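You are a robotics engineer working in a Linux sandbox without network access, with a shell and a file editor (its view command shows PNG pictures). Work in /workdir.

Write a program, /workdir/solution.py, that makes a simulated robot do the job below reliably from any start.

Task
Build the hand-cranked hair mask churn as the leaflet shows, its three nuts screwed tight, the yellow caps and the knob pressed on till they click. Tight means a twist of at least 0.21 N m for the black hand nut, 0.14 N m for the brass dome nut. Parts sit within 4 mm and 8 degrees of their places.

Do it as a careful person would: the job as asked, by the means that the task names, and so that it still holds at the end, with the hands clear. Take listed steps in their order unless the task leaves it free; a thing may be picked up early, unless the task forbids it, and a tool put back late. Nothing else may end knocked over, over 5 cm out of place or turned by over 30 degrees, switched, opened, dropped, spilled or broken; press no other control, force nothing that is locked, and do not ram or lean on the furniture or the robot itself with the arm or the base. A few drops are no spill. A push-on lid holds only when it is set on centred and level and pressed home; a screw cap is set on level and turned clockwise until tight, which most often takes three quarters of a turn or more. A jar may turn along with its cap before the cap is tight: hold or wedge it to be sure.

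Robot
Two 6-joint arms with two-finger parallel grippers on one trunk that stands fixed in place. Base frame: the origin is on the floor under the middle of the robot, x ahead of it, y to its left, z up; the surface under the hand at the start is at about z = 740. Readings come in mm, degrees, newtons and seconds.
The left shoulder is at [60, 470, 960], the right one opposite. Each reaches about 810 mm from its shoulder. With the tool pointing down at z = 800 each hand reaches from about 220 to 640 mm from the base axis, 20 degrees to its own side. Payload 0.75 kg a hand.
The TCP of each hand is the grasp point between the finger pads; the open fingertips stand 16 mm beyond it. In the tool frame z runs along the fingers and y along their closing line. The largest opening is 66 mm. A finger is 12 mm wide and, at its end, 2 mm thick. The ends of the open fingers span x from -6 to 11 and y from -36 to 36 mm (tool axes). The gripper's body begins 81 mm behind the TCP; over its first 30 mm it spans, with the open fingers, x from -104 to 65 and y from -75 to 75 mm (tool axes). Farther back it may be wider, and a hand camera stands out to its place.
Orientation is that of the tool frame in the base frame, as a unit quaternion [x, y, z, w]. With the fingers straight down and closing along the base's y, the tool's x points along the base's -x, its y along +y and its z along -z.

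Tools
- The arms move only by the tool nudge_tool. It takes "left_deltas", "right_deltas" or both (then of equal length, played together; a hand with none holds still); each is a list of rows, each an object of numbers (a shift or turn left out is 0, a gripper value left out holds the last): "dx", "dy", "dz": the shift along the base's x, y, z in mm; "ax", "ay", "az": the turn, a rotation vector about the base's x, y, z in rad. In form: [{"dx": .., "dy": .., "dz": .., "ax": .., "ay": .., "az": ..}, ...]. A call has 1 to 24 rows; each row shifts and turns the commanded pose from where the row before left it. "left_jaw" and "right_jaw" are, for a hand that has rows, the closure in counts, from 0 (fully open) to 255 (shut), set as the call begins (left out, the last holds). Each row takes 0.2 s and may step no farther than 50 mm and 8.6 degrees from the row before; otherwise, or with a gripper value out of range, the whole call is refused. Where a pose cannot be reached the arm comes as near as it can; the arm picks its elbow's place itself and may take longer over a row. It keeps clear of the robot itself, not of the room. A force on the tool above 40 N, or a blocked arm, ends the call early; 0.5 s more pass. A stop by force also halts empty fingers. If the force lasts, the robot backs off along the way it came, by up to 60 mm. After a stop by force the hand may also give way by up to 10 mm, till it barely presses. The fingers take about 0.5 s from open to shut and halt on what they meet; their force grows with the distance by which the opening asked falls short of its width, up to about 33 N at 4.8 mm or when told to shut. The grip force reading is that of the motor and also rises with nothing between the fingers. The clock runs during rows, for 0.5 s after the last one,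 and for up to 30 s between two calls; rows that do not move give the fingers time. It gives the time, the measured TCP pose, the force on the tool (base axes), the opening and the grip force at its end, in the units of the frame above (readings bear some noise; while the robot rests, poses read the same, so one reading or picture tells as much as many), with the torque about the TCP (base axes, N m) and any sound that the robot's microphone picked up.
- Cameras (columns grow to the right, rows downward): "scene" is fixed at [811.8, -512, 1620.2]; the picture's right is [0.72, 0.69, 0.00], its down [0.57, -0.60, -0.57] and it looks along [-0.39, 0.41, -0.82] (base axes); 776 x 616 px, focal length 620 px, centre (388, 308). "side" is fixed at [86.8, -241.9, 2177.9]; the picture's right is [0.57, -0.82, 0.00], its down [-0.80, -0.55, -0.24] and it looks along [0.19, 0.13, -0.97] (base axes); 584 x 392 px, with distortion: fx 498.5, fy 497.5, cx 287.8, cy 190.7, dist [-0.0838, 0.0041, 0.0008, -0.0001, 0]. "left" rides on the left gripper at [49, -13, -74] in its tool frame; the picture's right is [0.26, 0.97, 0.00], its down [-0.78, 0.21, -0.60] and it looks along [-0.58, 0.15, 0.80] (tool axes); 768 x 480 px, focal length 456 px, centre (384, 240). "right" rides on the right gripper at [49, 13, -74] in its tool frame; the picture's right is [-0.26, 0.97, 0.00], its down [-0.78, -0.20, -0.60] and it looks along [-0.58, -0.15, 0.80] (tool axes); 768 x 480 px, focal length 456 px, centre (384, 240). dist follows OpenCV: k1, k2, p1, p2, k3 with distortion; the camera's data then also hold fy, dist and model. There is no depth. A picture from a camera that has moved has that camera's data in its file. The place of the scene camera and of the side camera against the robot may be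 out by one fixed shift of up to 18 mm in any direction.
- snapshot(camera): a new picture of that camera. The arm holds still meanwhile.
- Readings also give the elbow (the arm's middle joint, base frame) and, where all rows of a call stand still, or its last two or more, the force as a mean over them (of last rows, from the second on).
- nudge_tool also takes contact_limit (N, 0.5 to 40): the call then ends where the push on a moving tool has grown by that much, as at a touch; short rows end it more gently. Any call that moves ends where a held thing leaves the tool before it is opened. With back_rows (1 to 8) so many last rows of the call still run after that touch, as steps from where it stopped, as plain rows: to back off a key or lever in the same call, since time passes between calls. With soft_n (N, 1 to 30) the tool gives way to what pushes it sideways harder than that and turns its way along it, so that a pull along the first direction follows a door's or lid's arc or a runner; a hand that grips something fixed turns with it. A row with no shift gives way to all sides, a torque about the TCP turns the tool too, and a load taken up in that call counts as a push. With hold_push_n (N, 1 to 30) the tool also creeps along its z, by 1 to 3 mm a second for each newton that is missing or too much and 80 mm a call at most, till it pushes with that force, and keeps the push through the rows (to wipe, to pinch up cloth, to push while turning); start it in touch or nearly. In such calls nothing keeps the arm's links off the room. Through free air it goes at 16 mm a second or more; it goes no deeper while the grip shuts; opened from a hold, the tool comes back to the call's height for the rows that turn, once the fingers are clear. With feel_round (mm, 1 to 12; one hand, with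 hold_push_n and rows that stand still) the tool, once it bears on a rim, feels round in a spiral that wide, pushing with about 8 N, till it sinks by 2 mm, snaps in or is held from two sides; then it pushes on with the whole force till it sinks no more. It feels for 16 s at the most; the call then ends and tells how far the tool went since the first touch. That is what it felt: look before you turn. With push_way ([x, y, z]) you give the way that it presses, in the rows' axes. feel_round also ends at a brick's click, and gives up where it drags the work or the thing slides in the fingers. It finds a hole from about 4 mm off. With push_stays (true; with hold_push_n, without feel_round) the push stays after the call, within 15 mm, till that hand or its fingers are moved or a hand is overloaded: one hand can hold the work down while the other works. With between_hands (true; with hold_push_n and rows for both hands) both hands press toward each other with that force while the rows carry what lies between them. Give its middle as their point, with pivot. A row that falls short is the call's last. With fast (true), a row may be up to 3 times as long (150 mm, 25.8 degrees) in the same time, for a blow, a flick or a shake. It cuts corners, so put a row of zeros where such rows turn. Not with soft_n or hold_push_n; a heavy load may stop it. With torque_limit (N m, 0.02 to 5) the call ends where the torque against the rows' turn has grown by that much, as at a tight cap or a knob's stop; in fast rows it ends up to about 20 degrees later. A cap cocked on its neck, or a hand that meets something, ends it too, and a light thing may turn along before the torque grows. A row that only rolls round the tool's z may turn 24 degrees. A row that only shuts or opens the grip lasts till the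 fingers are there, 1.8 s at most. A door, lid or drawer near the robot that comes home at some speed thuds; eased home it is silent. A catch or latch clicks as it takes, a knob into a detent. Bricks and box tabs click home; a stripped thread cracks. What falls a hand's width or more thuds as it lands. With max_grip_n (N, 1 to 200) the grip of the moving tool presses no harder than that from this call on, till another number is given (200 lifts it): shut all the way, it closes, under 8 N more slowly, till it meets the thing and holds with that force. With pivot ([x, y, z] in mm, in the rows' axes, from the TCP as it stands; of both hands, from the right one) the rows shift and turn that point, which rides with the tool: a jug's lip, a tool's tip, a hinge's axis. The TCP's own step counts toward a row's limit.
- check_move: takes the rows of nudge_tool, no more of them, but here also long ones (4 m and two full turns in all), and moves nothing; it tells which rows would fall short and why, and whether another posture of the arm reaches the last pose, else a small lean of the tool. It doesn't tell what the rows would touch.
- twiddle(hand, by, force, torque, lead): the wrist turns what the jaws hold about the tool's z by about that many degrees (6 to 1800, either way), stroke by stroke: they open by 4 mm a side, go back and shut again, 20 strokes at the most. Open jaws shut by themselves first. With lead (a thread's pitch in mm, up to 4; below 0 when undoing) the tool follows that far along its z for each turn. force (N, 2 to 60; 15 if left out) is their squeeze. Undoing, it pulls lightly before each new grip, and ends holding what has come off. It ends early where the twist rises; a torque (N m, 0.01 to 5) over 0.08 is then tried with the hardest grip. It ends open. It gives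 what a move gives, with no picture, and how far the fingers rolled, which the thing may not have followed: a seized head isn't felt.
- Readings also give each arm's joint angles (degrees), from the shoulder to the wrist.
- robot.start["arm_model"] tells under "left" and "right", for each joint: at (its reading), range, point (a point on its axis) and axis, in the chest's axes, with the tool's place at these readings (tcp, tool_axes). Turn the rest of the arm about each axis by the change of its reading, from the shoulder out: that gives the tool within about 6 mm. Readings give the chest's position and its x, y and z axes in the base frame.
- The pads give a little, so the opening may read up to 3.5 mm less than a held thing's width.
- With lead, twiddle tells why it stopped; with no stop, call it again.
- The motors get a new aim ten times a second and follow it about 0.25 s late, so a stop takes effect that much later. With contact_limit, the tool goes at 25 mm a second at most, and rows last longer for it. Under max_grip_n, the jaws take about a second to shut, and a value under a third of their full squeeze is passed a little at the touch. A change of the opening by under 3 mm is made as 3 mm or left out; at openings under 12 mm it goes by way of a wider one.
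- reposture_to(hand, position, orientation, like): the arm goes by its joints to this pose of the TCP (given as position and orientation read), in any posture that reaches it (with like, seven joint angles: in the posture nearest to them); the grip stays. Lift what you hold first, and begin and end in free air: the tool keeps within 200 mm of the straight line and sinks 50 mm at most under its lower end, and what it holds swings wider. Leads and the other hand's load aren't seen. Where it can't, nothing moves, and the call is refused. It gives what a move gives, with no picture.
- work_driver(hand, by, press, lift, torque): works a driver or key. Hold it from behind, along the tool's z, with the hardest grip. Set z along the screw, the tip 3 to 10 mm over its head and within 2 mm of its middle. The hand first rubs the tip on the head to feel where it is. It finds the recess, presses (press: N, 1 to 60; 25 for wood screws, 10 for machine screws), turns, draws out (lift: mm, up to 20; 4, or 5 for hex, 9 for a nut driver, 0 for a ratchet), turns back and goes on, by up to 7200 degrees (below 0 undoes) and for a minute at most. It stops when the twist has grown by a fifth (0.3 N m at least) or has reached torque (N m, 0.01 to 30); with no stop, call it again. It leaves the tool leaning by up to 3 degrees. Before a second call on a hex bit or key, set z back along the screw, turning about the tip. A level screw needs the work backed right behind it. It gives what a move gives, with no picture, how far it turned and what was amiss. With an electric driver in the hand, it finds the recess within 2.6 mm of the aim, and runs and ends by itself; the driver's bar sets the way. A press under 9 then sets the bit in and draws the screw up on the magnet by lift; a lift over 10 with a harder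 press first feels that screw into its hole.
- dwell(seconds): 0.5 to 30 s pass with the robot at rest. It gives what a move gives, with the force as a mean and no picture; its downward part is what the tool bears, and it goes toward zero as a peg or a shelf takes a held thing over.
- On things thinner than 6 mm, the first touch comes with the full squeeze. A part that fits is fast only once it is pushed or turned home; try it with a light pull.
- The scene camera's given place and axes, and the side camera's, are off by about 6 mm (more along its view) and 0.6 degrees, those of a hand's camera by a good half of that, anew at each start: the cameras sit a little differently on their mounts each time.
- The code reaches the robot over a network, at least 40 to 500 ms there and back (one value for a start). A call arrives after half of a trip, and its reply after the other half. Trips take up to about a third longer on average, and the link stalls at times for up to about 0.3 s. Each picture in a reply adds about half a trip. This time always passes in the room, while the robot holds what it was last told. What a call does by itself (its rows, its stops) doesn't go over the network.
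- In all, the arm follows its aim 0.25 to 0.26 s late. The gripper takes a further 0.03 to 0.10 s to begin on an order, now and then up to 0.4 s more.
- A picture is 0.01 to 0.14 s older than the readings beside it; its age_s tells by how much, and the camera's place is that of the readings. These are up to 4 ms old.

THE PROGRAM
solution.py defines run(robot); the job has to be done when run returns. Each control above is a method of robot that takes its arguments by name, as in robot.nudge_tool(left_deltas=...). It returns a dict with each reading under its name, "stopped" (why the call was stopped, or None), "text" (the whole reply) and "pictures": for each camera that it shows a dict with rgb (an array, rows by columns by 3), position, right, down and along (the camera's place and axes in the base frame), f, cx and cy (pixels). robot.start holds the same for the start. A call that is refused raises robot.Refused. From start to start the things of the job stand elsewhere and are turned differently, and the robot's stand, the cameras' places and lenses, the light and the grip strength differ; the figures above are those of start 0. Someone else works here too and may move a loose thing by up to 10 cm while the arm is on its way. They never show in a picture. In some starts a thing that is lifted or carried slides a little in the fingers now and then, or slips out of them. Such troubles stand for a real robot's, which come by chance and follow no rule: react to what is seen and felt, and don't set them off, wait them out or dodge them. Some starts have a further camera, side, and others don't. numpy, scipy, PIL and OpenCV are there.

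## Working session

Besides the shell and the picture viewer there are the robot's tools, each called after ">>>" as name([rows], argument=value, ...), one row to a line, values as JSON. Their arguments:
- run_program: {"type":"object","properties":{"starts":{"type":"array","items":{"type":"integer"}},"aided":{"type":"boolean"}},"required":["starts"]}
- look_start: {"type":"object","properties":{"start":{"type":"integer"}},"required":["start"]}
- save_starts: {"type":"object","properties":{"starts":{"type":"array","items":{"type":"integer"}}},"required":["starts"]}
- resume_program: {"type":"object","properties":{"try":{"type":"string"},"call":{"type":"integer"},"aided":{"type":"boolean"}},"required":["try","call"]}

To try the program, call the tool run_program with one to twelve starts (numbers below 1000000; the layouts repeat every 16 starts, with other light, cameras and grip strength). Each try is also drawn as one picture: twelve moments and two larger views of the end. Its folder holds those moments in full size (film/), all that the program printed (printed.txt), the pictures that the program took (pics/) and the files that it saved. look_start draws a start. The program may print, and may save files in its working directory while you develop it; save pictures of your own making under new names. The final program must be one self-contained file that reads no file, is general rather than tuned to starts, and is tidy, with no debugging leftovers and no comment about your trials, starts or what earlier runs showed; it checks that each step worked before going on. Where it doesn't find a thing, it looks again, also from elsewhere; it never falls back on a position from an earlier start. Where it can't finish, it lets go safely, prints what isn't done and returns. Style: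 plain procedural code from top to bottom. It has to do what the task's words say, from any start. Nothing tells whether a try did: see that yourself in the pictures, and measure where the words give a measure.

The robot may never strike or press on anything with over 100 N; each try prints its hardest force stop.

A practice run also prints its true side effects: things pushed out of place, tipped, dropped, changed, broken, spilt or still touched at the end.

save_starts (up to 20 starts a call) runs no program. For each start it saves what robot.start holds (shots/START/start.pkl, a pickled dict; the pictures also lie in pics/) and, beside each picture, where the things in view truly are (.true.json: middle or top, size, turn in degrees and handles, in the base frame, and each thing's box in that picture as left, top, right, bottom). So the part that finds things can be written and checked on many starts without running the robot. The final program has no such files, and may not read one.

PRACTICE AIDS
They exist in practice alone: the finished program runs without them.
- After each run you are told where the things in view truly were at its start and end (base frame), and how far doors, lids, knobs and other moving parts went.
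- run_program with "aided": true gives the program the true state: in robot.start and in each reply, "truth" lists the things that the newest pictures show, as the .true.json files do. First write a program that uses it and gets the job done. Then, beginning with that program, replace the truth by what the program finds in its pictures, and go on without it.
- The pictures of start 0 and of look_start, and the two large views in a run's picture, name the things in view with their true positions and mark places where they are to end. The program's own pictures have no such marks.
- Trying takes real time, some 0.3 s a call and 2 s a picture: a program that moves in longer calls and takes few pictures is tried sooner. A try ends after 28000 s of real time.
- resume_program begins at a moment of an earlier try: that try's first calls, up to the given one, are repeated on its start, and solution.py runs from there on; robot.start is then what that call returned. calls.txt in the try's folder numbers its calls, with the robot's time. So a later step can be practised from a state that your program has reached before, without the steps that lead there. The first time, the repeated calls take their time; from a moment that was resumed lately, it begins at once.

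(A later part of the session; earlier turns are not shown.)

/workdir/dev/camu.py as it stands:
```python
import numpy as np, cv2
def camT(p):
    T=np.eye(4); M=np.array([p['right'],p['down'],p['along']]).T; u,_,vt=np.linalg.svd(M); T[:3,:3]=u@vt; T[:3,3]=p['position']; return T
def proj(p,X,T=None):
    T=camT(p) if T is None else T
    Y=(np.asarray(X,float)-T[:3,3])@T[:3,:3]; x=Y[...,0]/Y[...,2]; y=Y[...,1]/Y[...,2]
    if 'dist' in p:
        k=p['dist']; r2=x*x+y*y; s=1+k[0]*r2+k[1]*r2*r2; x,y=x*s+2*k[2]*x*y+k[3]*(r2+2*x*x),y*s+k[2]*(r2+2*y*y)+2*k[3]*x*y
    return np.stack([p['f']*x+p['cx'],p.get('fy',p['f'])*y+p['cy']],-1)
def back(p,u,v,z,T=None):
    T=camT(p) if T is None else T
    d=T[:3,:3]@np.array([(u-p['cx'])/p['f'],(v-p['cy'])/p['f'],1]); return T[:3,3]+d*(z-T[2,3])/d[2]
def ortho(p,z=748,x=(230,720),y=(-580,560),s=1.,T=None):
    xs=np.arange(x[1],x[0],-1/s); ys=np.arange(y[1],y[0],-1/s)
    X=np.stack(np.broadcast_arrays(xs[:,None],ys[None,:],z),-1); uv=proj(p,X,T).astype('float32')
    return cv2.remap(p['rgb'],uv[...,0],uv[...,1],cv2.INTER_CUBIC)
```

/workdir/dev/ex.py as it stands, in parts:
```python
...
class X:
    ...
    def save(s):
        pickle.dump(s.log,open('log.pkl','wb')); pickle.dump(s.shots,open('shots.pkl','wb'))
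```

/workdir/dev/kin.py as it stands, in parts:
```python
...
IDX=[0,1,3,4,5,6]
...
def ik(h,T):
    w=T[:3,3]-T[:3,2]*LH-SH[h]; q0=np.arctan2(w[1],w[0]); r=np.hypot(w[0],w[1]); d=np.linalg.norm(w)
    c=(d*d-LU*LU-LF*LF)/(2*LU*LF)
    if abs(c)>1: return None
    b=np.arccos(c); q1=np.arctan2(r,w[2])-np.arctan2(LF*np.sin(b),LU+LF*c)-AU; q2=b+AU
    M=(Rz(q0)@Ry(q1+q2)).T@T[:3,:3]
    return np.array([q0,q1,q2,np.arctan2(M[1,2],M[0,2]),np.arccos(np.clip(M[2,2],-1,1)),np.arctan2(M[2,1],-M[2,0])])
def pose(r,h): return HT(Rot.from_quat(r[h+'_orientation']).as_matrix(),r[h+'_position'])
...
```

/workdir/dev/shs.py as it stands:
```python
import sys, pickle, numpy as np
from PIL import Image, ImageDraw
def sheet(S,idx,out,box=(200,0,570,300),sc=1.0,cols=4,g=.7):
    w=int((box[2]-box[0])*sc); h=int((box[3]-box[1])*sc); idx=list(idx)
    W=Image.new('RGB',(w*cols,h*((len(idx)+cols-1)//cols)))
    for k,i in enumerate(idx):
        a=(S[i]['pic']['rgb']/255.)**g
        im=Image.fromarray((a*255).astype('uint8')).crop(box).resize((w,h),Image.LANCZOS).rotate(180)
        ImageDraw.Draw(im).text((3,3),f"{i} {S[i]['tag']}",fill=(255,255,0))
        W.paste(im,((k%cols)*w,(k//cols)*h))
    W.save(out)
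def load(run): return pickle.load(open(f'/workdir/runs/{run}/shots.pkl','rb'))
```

View /tmp/a.png

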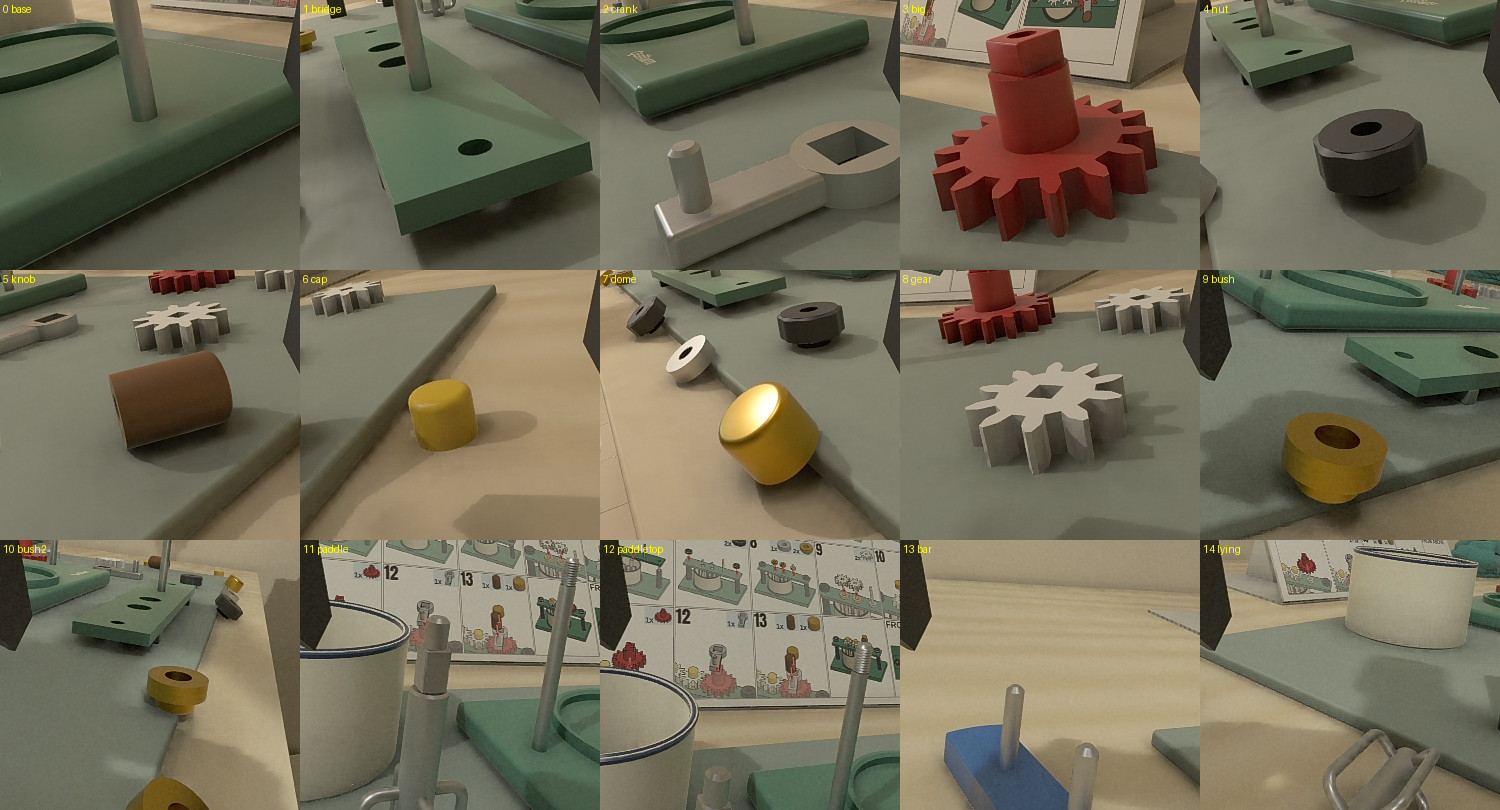

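```bash
cd /workdir; export OMP_NUM_THREADS=1; python3 - <<'E'
import sys,json,glob; sys.path.insert(0,'dev')
from camu import *; import pickle
from PIL import Image
ims=[]
for s in (0,3,5,9):
    p=pickle.load(open(f'shots/{s}/start.pkl','rb'))['pictures']['scene']
    ims.append(ortho(p,744,x=(150,950),y=(-1100,650),s=.42))
Image.fromarray(np.vstack([np.hstack(ims[:2]),np.hstack(ims[2:])])).save('/tmp/a.png')
for s in range(16):
    t=json.load(open(f'shots/{s}/pics/000_scene.true.json'))['things']
    print(s,[(o['name'].split()[-1],*map(int,o['centre']),o['tilt']) for o in t if o['name'].split()[-1] in('paddle','base','bridge','pot')])
E
```

```text
0 [('base', 493, -90, 808, 0), ('pot', 550, 132, 783, 0), ('paddle', 428, 110, 800, 0), ('paddle', 417, 388, 753, 89), ('bridge', 353, -90, 791, 0)]
1 [('base', 493, 10, 808, 0), ('pot', 550, 232, 783, 0), ('paddle', 447, 187, 800, 0), ('paddle', 615, 427, 792, 0), ('bridge', 353, 10, 791, 0)]
2 [('base', 493, 10, 808, 0), ('pot', 564, 219, 783, 0), ('paddle', 341, 165, 800, 0), ('paddle', 341, 441, 792, 0), ('bridge', 353, 10, 791, 0)]
3 [('base', 566, 24, 808, 0), ('pot', 600, 232, 783, 0), ('paddle', 462, 207, 800, 0), ('paddle', 567, 339, 800, 0), ('bridge', 403, 10, 791, 0)]
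4 [('base', 493, -40, 808, 0), ('pot', 553, 168, 783, 0), ('paddle', 421, 142, 800, 0), ('paddle', 388, 391, 792, 0), ('bridge', 353, -40, 791, 0)]
5 [('base', 493, 10, 808, 0), ('pot', 550, 232, 783, 0), ('paddle', 417, 180, 800, 0), ('paddle', 475, 369, 800, 0), ('bridge', 353, 10, 791, 0)]
6 [('base', 493, 10, 808, 0), ('pot', 550, 232, 783, 0), ('paddle', 416, 174, 800, 0), ('paddle', 362, 497, 753, 89), ('bridge', 353, 10, 791, 0)]
7 [('base', 565, -44, 808, 0), ('pot', 600, 182, 783, 0), ('paddle', 404, 156, 800, 0), ('paddle', 523, 385, 792, 0), ('bridge', 403, -40, 791, 0)]
8 [('base', 493, -90, 808, 0), ('pot', 550, 132, 783, 0), ('paddle', 404, 99, 800, 0), ('paddle', 297, 321, 792, 0), ('bridge', 353, -90, 791, 0)]
9 [('base', 454, -31, 808, 0), ('pot', 500, 182, 783, 0), ('paddle', 358, 148, 800, 0), ('paddle', 499, 386, 792, 0), ('bridge', 314, -14, 791, 0)]
10 [('base', 493, 10, 808, 0), ('pot', 550, 232, 783, 0), ('paddle', 396, 211, 800, 0), ('paddle', 428, 285, 800, 0), ('bridge', 353, 10, 791, 0)]
11 [('base', 493, 10, 808, 0), ('pot', 550, 232, 783, 0), ('paddle', 428, 210, 800, 0), ('paddle', 358, 284, 800, 0), ('bridge', 348, -16, 791, 0)]
12 [('base', 493, 10, 808, 0), ('pot', 550, 232, 783, 0), ('paddle', 396, 193, 800, 0), ('paddle', 483, 387, 800, 0), ('bridge', 353, 10, 791, 0)]
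13 [('base', 562, 29, 808, 0), ('pot', 550, 232, 783, 0), ('paddle', 389, 205, 800, 0), ('paddle', 615, 368, 800, 0), ('bridge', 353, 10, 791, 0)]
14 [('base', 469, -35, 808, 0), ('pot', 550, 182, 783, 0), ('paddle', 395, 157, 800, 0), ('paddle', 488, 290, 800, 0), ('bridge', 353, -40, 791, 0)]
15 [('base', 493, 10, 808, 0), ('pot', 486, 231, 783, 0), ('paddle', 312, 261, 800, 0), ('paddle', 608, 439, 792, 0), ('bridge', 348, 24, 791, 0)]
```

View /tmp/a.png

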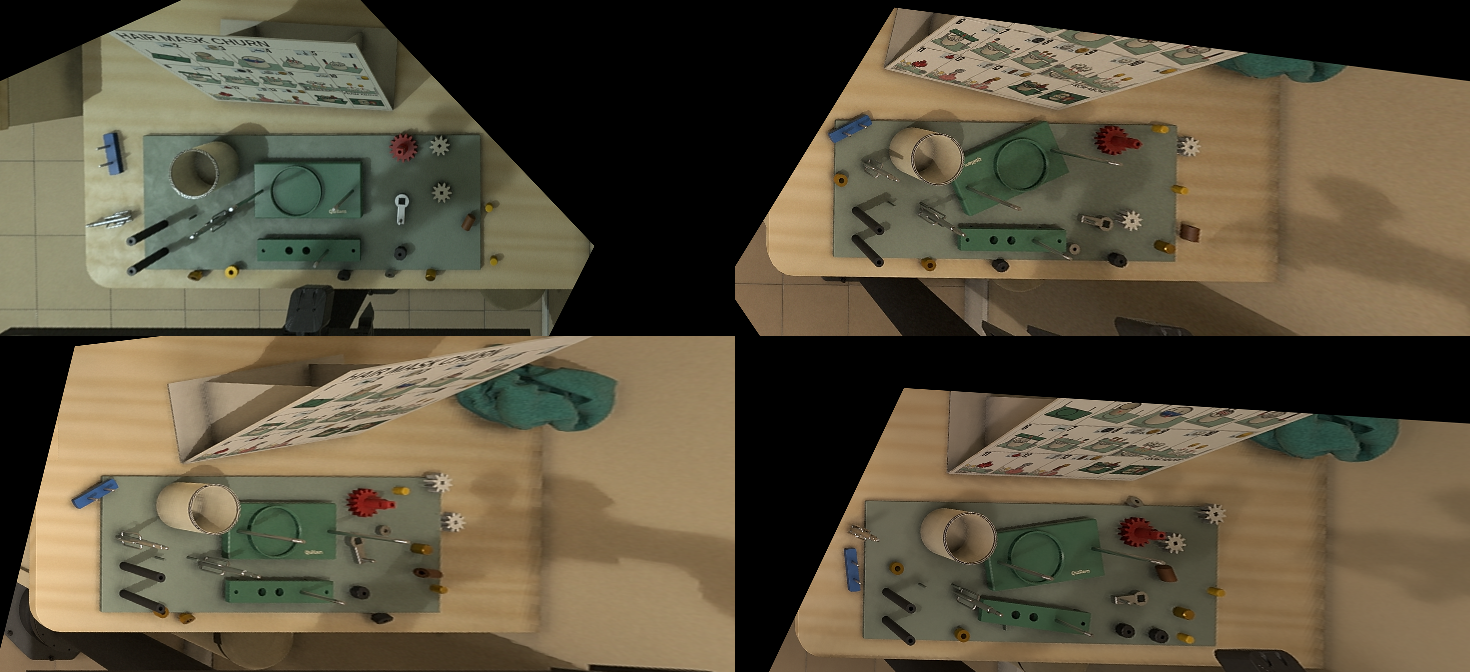

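```bash
cd /workdir; export OMP_NUM_THREADS=1; python3 - <<'E'
import sys,json,glob; sys.path.insert(0,'dev')
from camu import *; import pickle
from PIL import Image
ims=[]
for s in range(16):
    p=pickle.load(open(f'shots/{s}/start.pkl','rb'))['pictures']['scene']
    a=ortho(p,744,x=(200,800),y=(-850,600),s=.35).copy()
    for y in (-470,-600): a[:8,int((600-y)*.35)]=(255,0,255)
    cv2.putText(a,str(s),(5,20),0,.6,(255,255,0),1)
    ims.append(a)
ims+= [ims[0]*0]*2
Image.fromarray(np.vstack([np.hstack(ims[i:i+3]) for i in range(0,18,3)])).save('/tmp/a.png')
E
```

```text
(no output)
```

View /tmp/a.png

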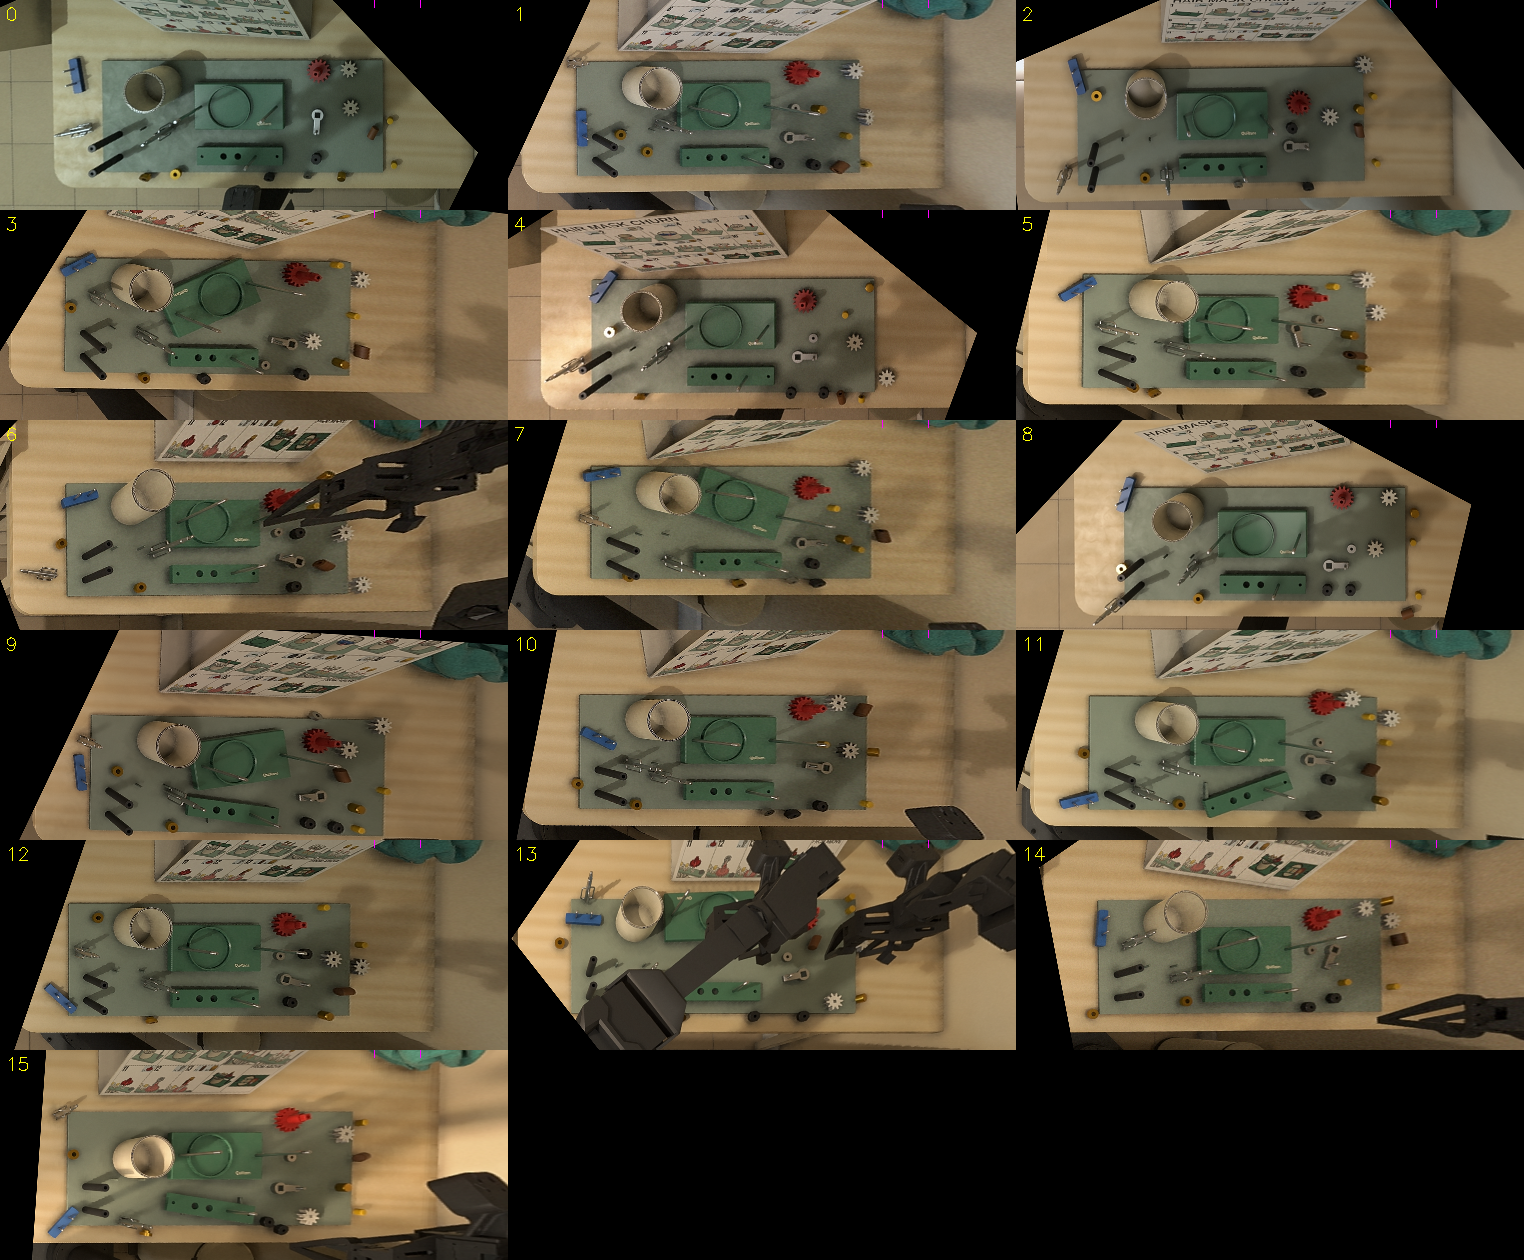

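```bash
cd /workdir
cat runs/004_start0/solution.py; export OMP_NUM_THREADS=1; python3 - <<'E'
import sys; sys.path.insert(0,'/workdir/dev')
from kin import *
np.set_printoptions(precision=2,suppress=True,linewidth=200,formatter={'float':lambda v:'%5.2f'%v})
L=pickle.load(open('/workdir/runs/004_start0/log.pkl','rb'))
pq=None
for l in L[:75]:
    h=l['h']; qc=np.degrees(ik(h,l['cmd'])); q=np.degrees(ik(h,pose(l['r'],h)))
    if pq is not None: print(l['tag'][:6].ljust(6),'dc',qc-pc,'dq',q-pq,'e',q-qc)
    pq,pc=q,qc
E
```

```text
import sys; sys.path.insert(0,'/workdir/dev')
from ex import *
def run(robot):
    x=X(robot); h='right'
    for k,p in enumerate(([450,-250,930],[330,-400,900])):
        T=HT(Rz(0.4)@DOWN,p); x.go(h,T,hold=2); q=ik(h,T)
        seq=list(np.arange(0,2.01,.2))+list(np.arange(1.8,-2.01,-.2))+list(np.arange(-1.8,.01,.2))
        for a in seq:
            x.go(h,fk(h,q+np.radians(a)*np.array([1,-1,1,1,1,1])),tag=f'p{k}')
        for i in range(3): x.go(h,x.cmd[h],tag=f'p{k}',hold=3)
    x.go(h,HT(DOWN,[400,-300,1000]))
    x.go('left',HT(DOWN,[350,300,1020]))
    for yaw,z,y in ((15,960,-130),(25,930,-130),(15,880,-130)):
        x.go(h,HT(Rz(np.radians(yaw))@Ry(-np.radians(30))@DOWN,[620,y,z]),hold=2); x.snap(h)
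    x.save()
p0     dc [ 0.00 -0.00  0.00  0.00 -0.00  0.00] dq [ 0.03 -0.03  0.02 -0.04 -0.10  0.04] e [-0.20 -0.45  0.57  0.38  0.25  0.01]
p0     dc [ 0.20 -0.20  0.20  0.20  0.20  0.20] dq [ 0.16  0.03 -0.09  0.11  0.02 -0.23] e [-0.24 -0.22  0.28  0.29  0.07 -0.42]
p0     dc [ 0.20 -0.20  0.20  0.20  0.20  0.20] dq [ 0.22  0.03  0.02  0.00 -0.05  0.22] e [-0.22  0.00  0.10  0.09 -0.18 -0.41]
p0     dc [ 0.20 -0.20  0.20  0.20  0.20  0.20] dq [ 0.16 -0.02  0.20  0.19  0.00  0.21] e [-0.27  0.18  0.10  0.08 -0.37 -0.40]
p0     dc [ 0.20 -0.20  0.20  0.20  0.20  0.20] dq [ 0.23 -0.01  0.12  0.27  0.29  0.26] e [-0.24  0.37  0.02  0.15 -0.28 -0.34]
p0     dc [ 0.20 -0.20  0.20  0.20  0.20  0.20] dq [ 0.11 -0.06  0.26  0.15  0.23  0.19] e [-0.33  0.51  0.08  0.11 -0.26 -0.34]
p0     dc [ 0.20 -0.20  0.20  0.20  0.20  0.20] dq [ 0.34  0.04  0.42  0.20  0.08  0.25] e [-0.19  0.75  0.30  0.11 -0.37 -0.29]
p0     dc [ 0.20 -0.20  0.20  0.20  0.20  0.20] dq [ 0.08 -0.11  0.04  0.31  0.21 -0.00] e [-0.31  0.84  0.14  0.22 -0.36 -0.49]
p0     dc [ 0.20 -0.20  0.20  0.20  0.20  0.20] dq [ 0.12 -0.38  0.39  0.27  0.01  0.17] e [-0.39  0.66  0.33  0.29 -0.55 -0.52]
p0     dc [ 0.20 -0.20  0.20  0.20  0.20  0.20] dq [ 0.18 -0.23  0.45  0.20 -0.04  0.12] e [-0.41  0.63  0.58  0.28 -0.79 -0.61]
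p0     dc [ 0.20 -0.20  0.20  0.20  0.20  0.20] dq [ 0.14 -0.15  0.01  0.27  0.16  0.04] e [-0.47  0.68  0.39  0.36 -0.83 -0.76]
p0     dc [-0.20  0.20 -0.20 -0.20 -0.20 -0.20] dq [-0.02  0.04 -0.10 -0.04  0.31  0.00] e [-0.28  0.52  0.50  0.52 -0.32 -0.56]
p0     dc [-0.20  0.20 -0.20 -0.20 -0.20 -0.20] dq [-0.04  0.02 -0.15 -0.04  0.03 -0.02] e [-0.12  0.34  0.54  0.68 -0.09 -0.38]
p0     dc [-0.20  0.20 -0.20 -0.20 -0.20 -0.20] dq [-0.03 -0.08 -0.41 -0.54  0.06  0.02] e [ 0.04  0.07  0.33  0.34  0.17 -0.16]
p0     dc [-0.20  0.20 -0.20 -0.20 -0.20 -0.20] dq [-0.15  0.09 -0.10  0.11 -0.02 -0.18] e [ 0.09 -0.04  0.43  0.64  0.35 -0.15]
p0     dc [-0.20  0.20 -0.20 -0.20 -0.20 -0.20] dq [-0.31 -0.04 -0.08 -0.01 -0.23 -0.41] e [-0.01 -0.28  0.55  0.83  0.32 -0.36]
p0     dc [-0.20  0.20 -0.20 -0.20 -0.20 -0.20] dq [-0.10  0.03 -0.10 -0.61 -0.21 -0.04] e [ 0.08 -0.45  0.65  0.42  0.31 -0.20]
p0     dc [-0.20  0.20 -0.20 -0.20 -0.20 -0.20] dq [-0.21  0.05 -0.08 -0.12 -0.29 -0.17] e [ 0.08 -0.61  0.77  0.50  0.22 -0.17]
p0     dc [-0.20  0.20 -0.20 -0.20 -0.20 -0.20] dq [-0.34  0.34 -0.31 -0.12 -0.35 -0.31] e [-0.06 -0.47  0.66  0.58  0.07 -0.28]
p0     dc [-0.20  0.20 -0.20 -0.20 -0.20 -0.20] dq [-0.32  0.25 -0.37  0.11  0.09 -0.46] e [-0.18 -0.42  0.49  0.89  0.35 -0.54]
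p0     dc [-0.20  0.20 -0.20 -0.20 -0.20 -0.20] dq [-0.01  0.06 -0.01 -0.56 -0.59  0.04] e [ 0.01 -0.56  0.68  0.53 -0.04 -0.31]
p0     dc [-0.20  0.20 -0.20 -0.20 -0.20 -0.20] dq [-0.33  0.17 -0.07  0.04  0.01 -0.23] e [-0.12 -0.59  0.81  0.77  0.17 -0.33]
p0     dc [-0.20  0.20 -0.20 -0.20 -0.20 -0.20] dq [-0.19  0.41 -0.44 -0.37 -0.34 -0.07] e [-0.11 -0.38  0.57  0.59  0.03 -0.21]
p0     dc [-0.20  0.20 -0.20 -0.20 -0.20 -0.20] dq [-0.09  0.24 -0.26 -0.15 -0.06 -0.05] e [-0.00 -0.34  0.51  0.64  0.18 -0.05]
p0     dc [-0.20  0.20 -0.20 -0.20 -0.20 -0.20] dq [-0.29  0.20 -0.22  0.01 -0.35 -0.29] e [-0.09 -0.33  0.49  0.85  0.03 -0.14]
p0     dc [-0.20  0.20 -0.20 -0.20 -0.20 -0.20] dq [-0.38  0.24 -0.27 -0.11  0.07 -0.35] e [-0.27 -0.29  0.42  0.94  0.30 -0.29]
p0     dc [-0.20  0.20 -0.20 -0.20 -0.20 -0.20] dq [ 0.07  0.18 -0.16 -0.71 -0.30 -0.18] e [-0.00 -0.32  0.46  0.43  0.20 -0.28]
p0     dc [-0.20  0.20 -0.20 -0.20 -0.20 -0.20] dq [-0.27  0.33 -0.24  0.09 -0.24 -0.30] e [-0.08 -0.19  0.42  0.71  0.16 -0.37]
p0     dc [-0.20  0.20 -0.20 -0.20 -0.20 -0.20] dq [-0.29  0.13 -0.14  0.05 -0.24 -0.31] e [-0.17 -0.26  0.48  0.97  0.12 -0.48]
p0     dc [-0.20  0.20 -0.20 -0.20 -0.20 -0.20] dq [ 0.01  0.21 -0.21 -0.65 -0.06  0.10] e [ 0.04 -0.24  0.47  0.52  0.26 -0.18]
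p0     dc [-0.20  0.20 -0.20 -0.20 -0.20 -0.20] dq [-0.27  0.07 -0.09  0.02 -0.35 -0.39] e [-0.03 -0.37  0.58  0.74  0.11 -0.37]
p0     dc [ 0.20 -0.20  0.20  0.20  0.20  0.20] dq [-0.00  0.05 -0.06  0.00  0.01 -0.00] e [-0.23 -0.12  0.32  0.54 -0.09 -0.57]
p0     dc [ 0.20 -0.20  0.20  0.20  0.20  0.20] dq [ 0.01 -0.02  0.09  0.11 -0.10  0.09] e [-0.42  0.06  0.21  0.46 -0.39 -0.68]
p0     dc [ 0.20 -0.20  0.20  0.20  0.20  0.20] dq [ 0.07 -0.01  0.09  0.13  0.36  0.14] e [-0.54  0.25  0.10  0.39 -0.22 -0.73]
p0     dc [ 0.20 -0.20  0.20  0.20  0.20  0.20] dq [ 0.41 -0.08  0.14  0.03  0.05  0.29] e [-0.33  0.37  0.04  0.21 -0.37 -0.64]
p0     dc [ 0.20 -0.20  0.20  0.20  0.20  0.20] dq [ 0.23  0.03  0.32  0.13  0.09  0.19] e [-0.30  0.60  0.16  0.15 -0.48 -0.65]
p0     dc [ 0.20 -0.20  0.20  0.20  0.20  0.20] dq [ 0.21 -0.05  0.15  0.17  0.45  0.16] e [-0.29  0.75  0.12  0.12 -0.24 -0.69]
p0     dc [ 0.20 -0.20  0.20  0.20  0.20  0.20] dq [ 0.11  0.03  0.14  0.22  0.13  0.73] e [-0.38  0.98  0.06  0.14 -0.30 -0.16]
p0     dc [ 0.20 -0.20  0.20  0.20  0.20  0.20] dq [ 0.22 -0.05  0.07  0.37  0.36  0.11] e [-0.36  1.13 -0.08  0.31 -0.14 -0.26]
p0     dc [ 0.20 -0.20  0.20  0.20  0.20  0.20] dq [ 0.21 -0.33  0.36  0.00 -0.03  0.21] e [-0.35  1.00  0.08  0.11 -0.37 -0.25]
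p0     dc [ 0.20 -0.20  0.20  0.20  0.20  0.20] dq [ 0.12 -0.22  0.13  0.38  0.10 -0.11] e [-0.44  0.98  0.00  0.30 -0.47 -0.57]
p0     dc [ 0.00  0.00  0.00  0.00  0.00  0.00] dq [ 0.01 -0.06  0.08  0.00 -0.02  0.01] e [-0.43  0.92  0.08  0.30 -0.49 -0.56]
p0     dc [ 0.00  0.00  0.00  0.00  0.00  0.00] dq [ 0.04 -0.01  0.01  0.04  0.10  0.03] e [-0.38  0.91  0.10  0.33 -0.39 -0.53]
p0     dc [ 0.00  0.00  0.00  0.00  0.00  0.00] dq [ 0.01 -0.04  0.03  0.00  0.01  0.01] e [-0.37  0.86  0.13  0.33 -0.37 -0.51]
       dc [-14.89 -26.59 42.46 -0.00 -15.87 -14.89] dq [-14.41 -27.59 42.03  0.24 -14.63 -14.62] e [ 0.11 -0.13 -0.30  0.57  0.87 -0.24]
p1     dc [ 0.00 -0.00 -0.00  0.00  0.00  0.00] dq [-0.01 -0.03  0.05  0.00 -0.03 -0.01] e [ 0.10 -0.16 -0.25  0.57  0.85 -0.25]
p1     dc [ 0.20 -0.20  0.20  0.20  0.20  0.20] dq [-0.07 -0.17  0.19  0.41 -0.04 -0.40] e [-0.17 -0.13 -0.26  0.78  0.61 -0.85]
p1     dc [ 0.20 -0.20  0.20  0.20  0.20  0.20] dq [ 0.02 -0.08  0.11  0.01  0.08  0.13] e [-0.35 -0.01 -0.35  0.59  0.49 -0.92]
p1     dc [ 0.20 -0.20  0.20  0.20  0.20  0.20] dq [ 0.00 -0.19  0.26  0.42  0.03  0.00] e [-0.55 -0.00 -0.29  0.80  0.32 -1.12]
p1     dc [ 0.20 -0.20  0.20  0.20  0.20  0.20] dq [ 0.23 -0.10  0.12  0.03  0.43  0.46] e [-0.52  0.10 -0.37  0.63  0.55 -0.86]
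p1     dc [ 0.20 -0.20  0.20  0.20  0.20  0.20] dq [ 0.08 -0.19  0.19  0.42  0.09  0.08] e [-0.64  0.11 -0.38  0.85  0.44 -0.98]
p1     dc [ 0.20 -0.20  0.20  0.20  0.20  0.20] dq [ 0.24 -0.31  0.27 -0.01 -0.08  0.02] e [-0.60 -0.00 -0.31  0.64  0.17 -1.16]
p1     dc [ 0.20 -0.20  0.20  0.20  0.20  0.20] dq [ 0.08 -0.24  0.14  0.16  0.44  0.45] e [-0.72 -0.05 -0.37  0.61  0.40 -0.90]
p1     dc [ 0.20 -0.20  0.20  0.20  0.20  0.20] dq [ 0.33 -0.30  0.47  0.03  0.05  0.45] e [-0.59 -0.15 -0.10  0.44  0.25 -0.66]
p1     dc [ 0.20 -0.20  0.20  0.20  0.20  0.20] dq [ 0.27 -0.13  0.03  0.17  0.42  0.19] e [-0.51 -0.08 -0.27  0.40  0.47 -0.66]
p1     dc [ 0.20 -0.20  0.20  0.20  0.20  0.20] dq [ 0.14 -0.30  0.29  0.41 -0.01  0.15] e [-0.57 -0.18 -0.18  0.61  0.26 -0.72]
p1     dc [-0.20  0.20 -0.20 -0.20 -0.20 -0.20] dq [ 0.04 -0.03  0.03 -0.00  0.00 -0.19] e [-0.34 -0.41  0.05  0.81  0.46 -0.70]
p1     dc [-0.20  0.20 -0.20 -0.20 -0.20 -0.20] dq [-0.09 -0.00  0.00 -0.00  0.01 -0.11] e [-0.23 -0.61  0.25  1.01  0.67 -0.61]
p1     dc [-0.20  0.20 -0.20 -0.20 -0.20 -0.20] dq [-0.18 -0.00 -0.06 -0.30 -0.15 -0.25] e [-0.20 -0.81  0.39  0.91  0.72 -0.66]
p1     dc [-0.20  0.20 -0.20 -0.20 -0.20 -0.20] dq [-0.26  0.14 -0.24 -0.02 -0.00 -0.13] e [-0.26 -0.87  0.35  1.09  0.91 -0.59]
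p1     dc [-0.20  0.20 -0.20 -0.20 -0.20 -0.20] dq [-0.06  0.07 -0.14 -0.44 -0.25 -0.42] e [-0.12 -1.00  0.42  0.86  0.87 -0.81]
p1     dc [-0.20  0.20 -0.20 -0.20 -0.20 -0.20] dq [-0.24  0.38 -0.51 -0.02  0.01 -0.23] e [-0.16 -0.82  0.11  1.04  1.08 -0.84]
p1     dc [-0.20  0.20 -0.20 -0.20 -0.20 -0.20] dq [-0.20  0.19 -0.05 -0.29 -0.35 -0.03] e [-0.17 -0.83  0.26  0.96  0.93 -0.68]
p1     dc [-0.20  0.20 -0.20 -0.20 -0.20 -0.20] dq [-0.08  0.15 -0.17 -0.43 -0.41 -0.09] e [-0.04 -0.88  0.29  0.72  0.72 -0.57]
p1     dc [-0.20  0.20 -0.20 -0.20 -0.20 -0.20] dq [-0.40  0.60 -0.20  0.01 -0.28 -0.30] e [-0.24 -0.48  0.29  0.93  0.64 -0.67]
p1     dc [-0.20  0.20 -0.20 -0.20 -0.20 -0.20] dq [-0.04  0.07 -0.13 -0.29 -0.16 -0.22] e [-0.08 -0.61  0.36  0.84  0.68 -0.69]
p1     dc [-0.20  0.20 -0.20 -0.20 -0.20 -0.20] dq [-0.47  0.30 -0.33 -0.01  0.04 -0.58] e [-0.36 -0.51  0.23  1.04  0.91 -1.07]
p1     dc [-0.20  0.20 -0.20 -0.20 -0.20 -0.20] dq [ 0.03  0.06 -0.10 -0.42 -0.30  0.26] e [-0.13 -0.65  0.33  0.81  0.81 -0.62]
p1     dc [-0.20  0.20 -0.20 -0.20 -0.20 -0.20] dq [-0.30  0.36 -0.43 -0.00  0.06 -0.30] e [-0.23 -0.48  0.11  1.01  1.08 -0.71]
p1     dc [-0.20  0.20 -0.20 -0.20 -0.20 -0.20] dq [-0.06 -0.08  0.07 -0.42 -0.32  0.17] e [-0.08 -0.76  0.37  0.79  0.96 -0.34]
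p1     dc [-0.20  0.20 -0.20 -0.20 -0.20 -0.20] dq [-0.18  0.05 -0.08 -0.28 -0.31 -0.63] e [-0.06 -0.91  0.49  0.71  0.85 -0.77]
p1     dc [-0.20  0.20 -0.20 -0.20 -0.20 -0.20] dq [-0.25  0.39 -0.28  0.00 -0.11 -0.12] e [-0.11 -0.72  0.41  0.91  0.94 -0.69]
p1     dc [-0.20  0.20 -0.20 -0.20 -0.20 -0.20] dq [-0.19  0.17 -0.26 -0.28 -0.25 -0.29] e [-0.11 -0.74  0.35  0.83  0.88 -0.78]
p1     dc [-0.20  0.20 -0.20 -0.20 -0.20 -0.20] dq [-0.25  0.24 -0.29 -0.28 -0.18 -0.09] e [-0.16 -0.70  0.26  0.75  0.91 -0.67]
```

```bash
cd /workdir; export OMP_NUM_THREADS=1; python3 - <<'E'
import sys; sys.path.insert(0,'/workdir/dev')
from kin import *
np.set_printoptions(precision=2,suppress=True,linewidth=200,formatter={'float':lambda v:'%5.2f'%v})
L=pickle.load(open('/workdir/runs/004_start0/log.pkl','rb'))
pq=None
for l in L[46:90]:
    h=l['h']; P=pose(l['r'],h); C=l['cmd']
    print(l['tag'][:3], 'e',P[:3,3]-C[:3,3],np.degrees(Rot.from_matrix(P[:3,:3]@C[:3,:3].T).as_rotvec()),'j',np.array(l['r']['right_joint angles'])[IDX]-np.degrees(ik(h,P)),np.array(l['r']['right_contact_force']),round(l['r']['clock'],1))
E
```

```text
p1 e [-1.70  1.80  1.90] [ 0.36  0.54  0.04] j [-0.03 -0.00  0.01  0.03  0.06 -0.07] [ 3.90  2.30 -0.30] 61.2
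p1 e [-0.70  1.34  1.80] [ 0.58  0.37  0.26] j [ 0.03  0.07  0.01 -0.08 -0.00 -0.07] [ 2.60  1.20 -1.70] 62.4
p1 e [ 0.50  0.19  1.60] [ 0.45  0.25  0.26] j [-0.09  0.05  0.00  0.01  0.02 -0.10] [ 4.90  1.20 -0.80] 63.6
p1 e [ 0.80 -0.04  1.30] [ 0.66  0.19  0.14] j [ 0.01 -0.06  0.04 -0.00 -0.01  0.00] [ 4.50  1.80 -1.70] 64.8
p1 e [ 0.51 -0.47  1.20] [ 0.46  0.40 -0.00] j [ 0.09  0.04  0.03 -0.03  0.06  0.04] [ 3.00  1.80 -2.40] 66.1
p1 e [ 0.92 -0.29  1.20] [ 0.67  0.34 -0.12] j [ 0.01  0.03  0.03 -0.05 -0.03 -0.14] [ 4.10  1.60  0.10] 67.2
p1 e [ 1.64 -0.49  1.40] [ 0.59 -0.01  0.21] j [-0.03  0.04 -0.04  0.06  0.04 -0.06] [ 3.70  1.10 -1.60] 68.5
p1 e [ 1.46 -1.18  1.90] [ 0.53  0.11 -0.14] j [-0.02  0.08  0.03 -0.01  0.01 -0.01] [ 4.10  0.90 -1.50] 69.6
p1 e [ 0.38 -1.36  1.20] [ 0.38  0.09 -0.16] j [ 0.05 -0.01  0.06  0.06  0.06 -0.06] [ 4.00  1.50 -0.70] 70.8
p1 e [ 0.51 -1.03  1.60] [ 0.32  0.21 -0.06] j [-0.02  0.01  0.02 -0.00  0.04 -0.05] [ 3.40  1.60 -1.40] 72.1
p1 e [ 0.74 -0.59  1.69] [ 0.56  0.03 -0.18] j [ 0.04  0.01  0.04 -0.01  0.05 -0.10] [ 5.20  1.40 -1.20] 73.3
p1 e [-1.59  0.47  1.80] [ 0.66  0.27 -0.06] j [ 0.00  0.04  0.01 -0.01  0.05 -0.01] [ 1.30 -0.20 -0.50] 74.5
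p1 e [-3.62  1.04  1.90] [ 0.76  0.52 -0.14] j [-0.01  0.04  0.01 -0.01  0.04 -0.20] [-0.80 -0.80  0.80] 75.8
p1 e [-4.44  0.62  2.20] [ 0.69  0.49 -0.02] j [ 0.07  0.05 -0.04 -0.11 -0.01  0.04] [-2.90 -0.70  0.10] 76.9
p1 e [-4.86  0.81  2.70] [ 0.81  0.62 -0.24] j [ 0.03  0.11  0.00 -0.09 -0.00 -0.02] [-1.90  0.60 -0.70] 78.1
p1 e [-4.98  0.71  3.00] [ 0.65  0.45  0.24] j [-0.01  0.04 -0.06  0.04  0.14 -0.01] [-3.40 -1.10  0.90] 79.3
p1 e [-4.09  1.33  3.50] [ 0.78  0.58  0.13] j [ 0.03  0.05 -0.06  0.06  0.13  0.03] [-3.70  0.00  0.20] 80.6
p1 e [-4.40  0.96  2.90] [ 0.70  0.55  0.00] j [ 0.03  0.07 -0.00 -0.06  0.08  0.06] [-3.60 -0.40  0.60] 81.8
p1 e [-3.80  0.99  3.00] [ 0.57  0.27  0.14] j [ 0.01  0.12 -0.03 -0.02  0.09 -0.04] [-2.50 -0.10  1.20] 83.0
p1 e [-3.80  0.64  1.10] [ 0.65  0.62 -0.08] j [ 0.01  0.02 -0.03 -0.03  0.07  0.05] [-2.20 -0.90  0.70] 84.2
p1 e [-4.40  1.00  1.40] [ 0.58  0.59  0.15] j [ 0.05  0.05 -0.01 -0.14  0.03  0.08] [-4.10  0.20  0.50] 85.5
p1 e [-4.29  0.27  1.50] [ 0.69  0.82  0.15] j [ 0.02  0.04  0.03 -0.14 -0.00  0.06] [-4.00 -1.60  0.90] 86.6
p1 e [-4.58  0.65  1.70] [ 0.54  0.65  0.04] j [-0.01 -0.02  0.02 -0.01 -0.01 -0.10] [-3.30 -1.10  0.10] 87.8
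p1 e [-4.27  0.84  1.89] [ 0.65  0.88 -0.07] j [ 0.09 -0.08  0.05 -0.01 -0.07 -0.00] [-4.00 -1.00 -0.50] 89.0
p1 e [-5.25  0.65  2.09] [ 0.50  0.71 -0.18] j [-0.05 -0.00 -0.02  0.11  0.05 -0.18] [-2.80 -1.20 -0.50] 90.1
p1 e [-5.42  0.46  2.29] [ 0.46  0.56  0.32] j [-0.07  0.04 -0.14  0.09  0.16 -0.14] [-3.60 -0.50  0.60] 91.4
p1 e [-5.49  0.79  1.68] [ 0.58  0.79  0.07] j [-0.02  0.05 -0.06  0.09  0.07 -0.23] [-3.10 -0.70 -0.20] 92.6
p1 e [-4.86  0.72  2.08] [ 0.54  0.64  0.20] j [-0.02 -0.02  0.00 -0.03  0.03 -0.04] [-3.30 -0.40  0.00] 93.7
p1 e [-4.32  0.37  2.28] [ 0.48  0.60  0.09] j [ 0.02 -0.06 -0.01 -0.05  0.00 -0.04] [-2.60 -0.70  0.50] 94.9
p1 e [-4.68  0.02  2.47] [ 0.51  0.70  0.20] j [ 0.01  0.08 -0.01  0.08 -0.02 -0.00] [-3.40 -0.50  0.10] 96.1
p1 e [-4.73  0.99  1.97] [ 0.46  0.65  0.08] j [-0.02  0.01  0.05  0.06  0.01 -0.20] [-4.10 -0.60  0.50] 97.3
p1 e [-2.28  0.22  1.97] [ 0.36  0.31 -0.03] j [-0.09  0.01 -0.03  0.07  0.10 -0.09] [ 0.20 -0.10  0.00] 98.5
p1 e [-0.32  0.37  2.08] [ 0.69  0.18  0.10] j [-0.03  0.01  0.03  0.01 -0.04 -0.02] [ 2.90  1.30  0.70] 99.8
p1 e [ 0.24 -0.68  1.18] [ 0.61  0.30  0.09] j [-0.03 -0.04  0.00 -0.03 -0.01 -0.06] [ 1.70 -0.40 -1.00] 101.0
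p1 e [ 1.21 -0.51  0.98] [ 0.49  0.08  0.32] j [-0.03  0.09 -0.06  0.08  0.13 -0.05] [ 3.60  0.70 -1.50] 102.2
p1 e [ 1.18 -0.84  0.59] [ 0.51  0.34 -0.04] j [ 0.08  0.01 -0.05 -0.10  0.03  0.15] [ 3.70  1.20 -2.10] 103.5
p1 e [ 1.15 -0.65  0.99] [ 0.39  0.11  0.07] j [ 0.03  0.07 -0.05 -0.10  0.07  0.10] [ 4.40 -0.10 -1.80] 104.7
p1 e [ 0.23 -0.86  0.89] [ 0.59  0.05  0.07] j [-0.04  0.09 -0.01 -0.01  0.01 -0.06] [ 4.10  0.70 -0.90] 105.9
p1 e [ 0.22 -1.15  0.60] [ 0.49  0.29  0.18] j [-0.01  0.11 -0.08  0.03  0.01 -0.14] [ 3.30  0.30 -1.50] 107.1
p1 e [ 0.31 -0.33  0.30] [ 0.36  0.17  0.29] j [-0.08 -0.02 -0.02  0.03  0.06 -0.21] [ 4.60  1.10 -1.00] 108.4
p1 e [ 0.70 -0.70 -0.10] [ 0.58  0.00 -0.07] j [-0.05  0.02 -0.05  0.12  0.17 -0.23] [ 3.70  2.00 -1.50] 109.5
p1 e [ 0.40 -0.80 -0.10] [ 0.56  0.11 -0.07] j [-0.05  0.01 -0.04  0.11  0.05 -0.22] [ 3.80  1.20 -1.20] 111.3
p1 e [ 0.10 -0.80 -0.00] [ 0.67  0.14 -0.07] j [ 0.02  0.07  0.01 -0.02  0.04  0.02] [ 3.00  0.00 -1.30] 113.1
p1 e [-0.20 -0.80  0.20] [ 0.67  0.14 -0.07] j [ 0.01  0.05 -0.03 -0.02  0.11  0.00] [ 3.40  1.30 -2.40] 114.9
```

```bash
cd /workdir; export OMP_NUM_THREADS=1; python3 - <<'E'
import sys; sys.path.insert(0,'dev')
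from shs import *
S=load('006_start16')
J=[(i,s['tag'],s['cam'],s['r'][s['cam']+'_width']) for i,s in enumerate(S) if s['tag']!='survey']; print(J)
ims=[((S[j[0]]['pic']['rgb']/255.)**.5*255).astype('uint8') for j in J]
k=[0,2,4,5]
Image.fromarray(np.vstack([np.hstack([ims[k[0]],ims[k[1]]]),np.hstack([ims[k[2]],ims[k[3]]])])).save('/tmp/a.png')
E
```

```text
[(36, 'jaw0', 'right', 66.0), (37, 'jaw60', 'right', 50.2), (38, 'jaw120', 'right', 35.0), (39, 'jaw180', 'right', 19.1), (40, 'jaw255', 'right', 0.0), (41, 'jaw0', 'right', 65.7), (78, 'jaw0', 'left', 66.0), (79, 'jaw60', 'left', 50.2), (80, 'jaw120', 'left', 35.0), (81, 'jaw180', 'left', 19.1), (82, 'jaw255', 'left', 0.0), (83, 'jaw0', 'left', 65.7)]
```

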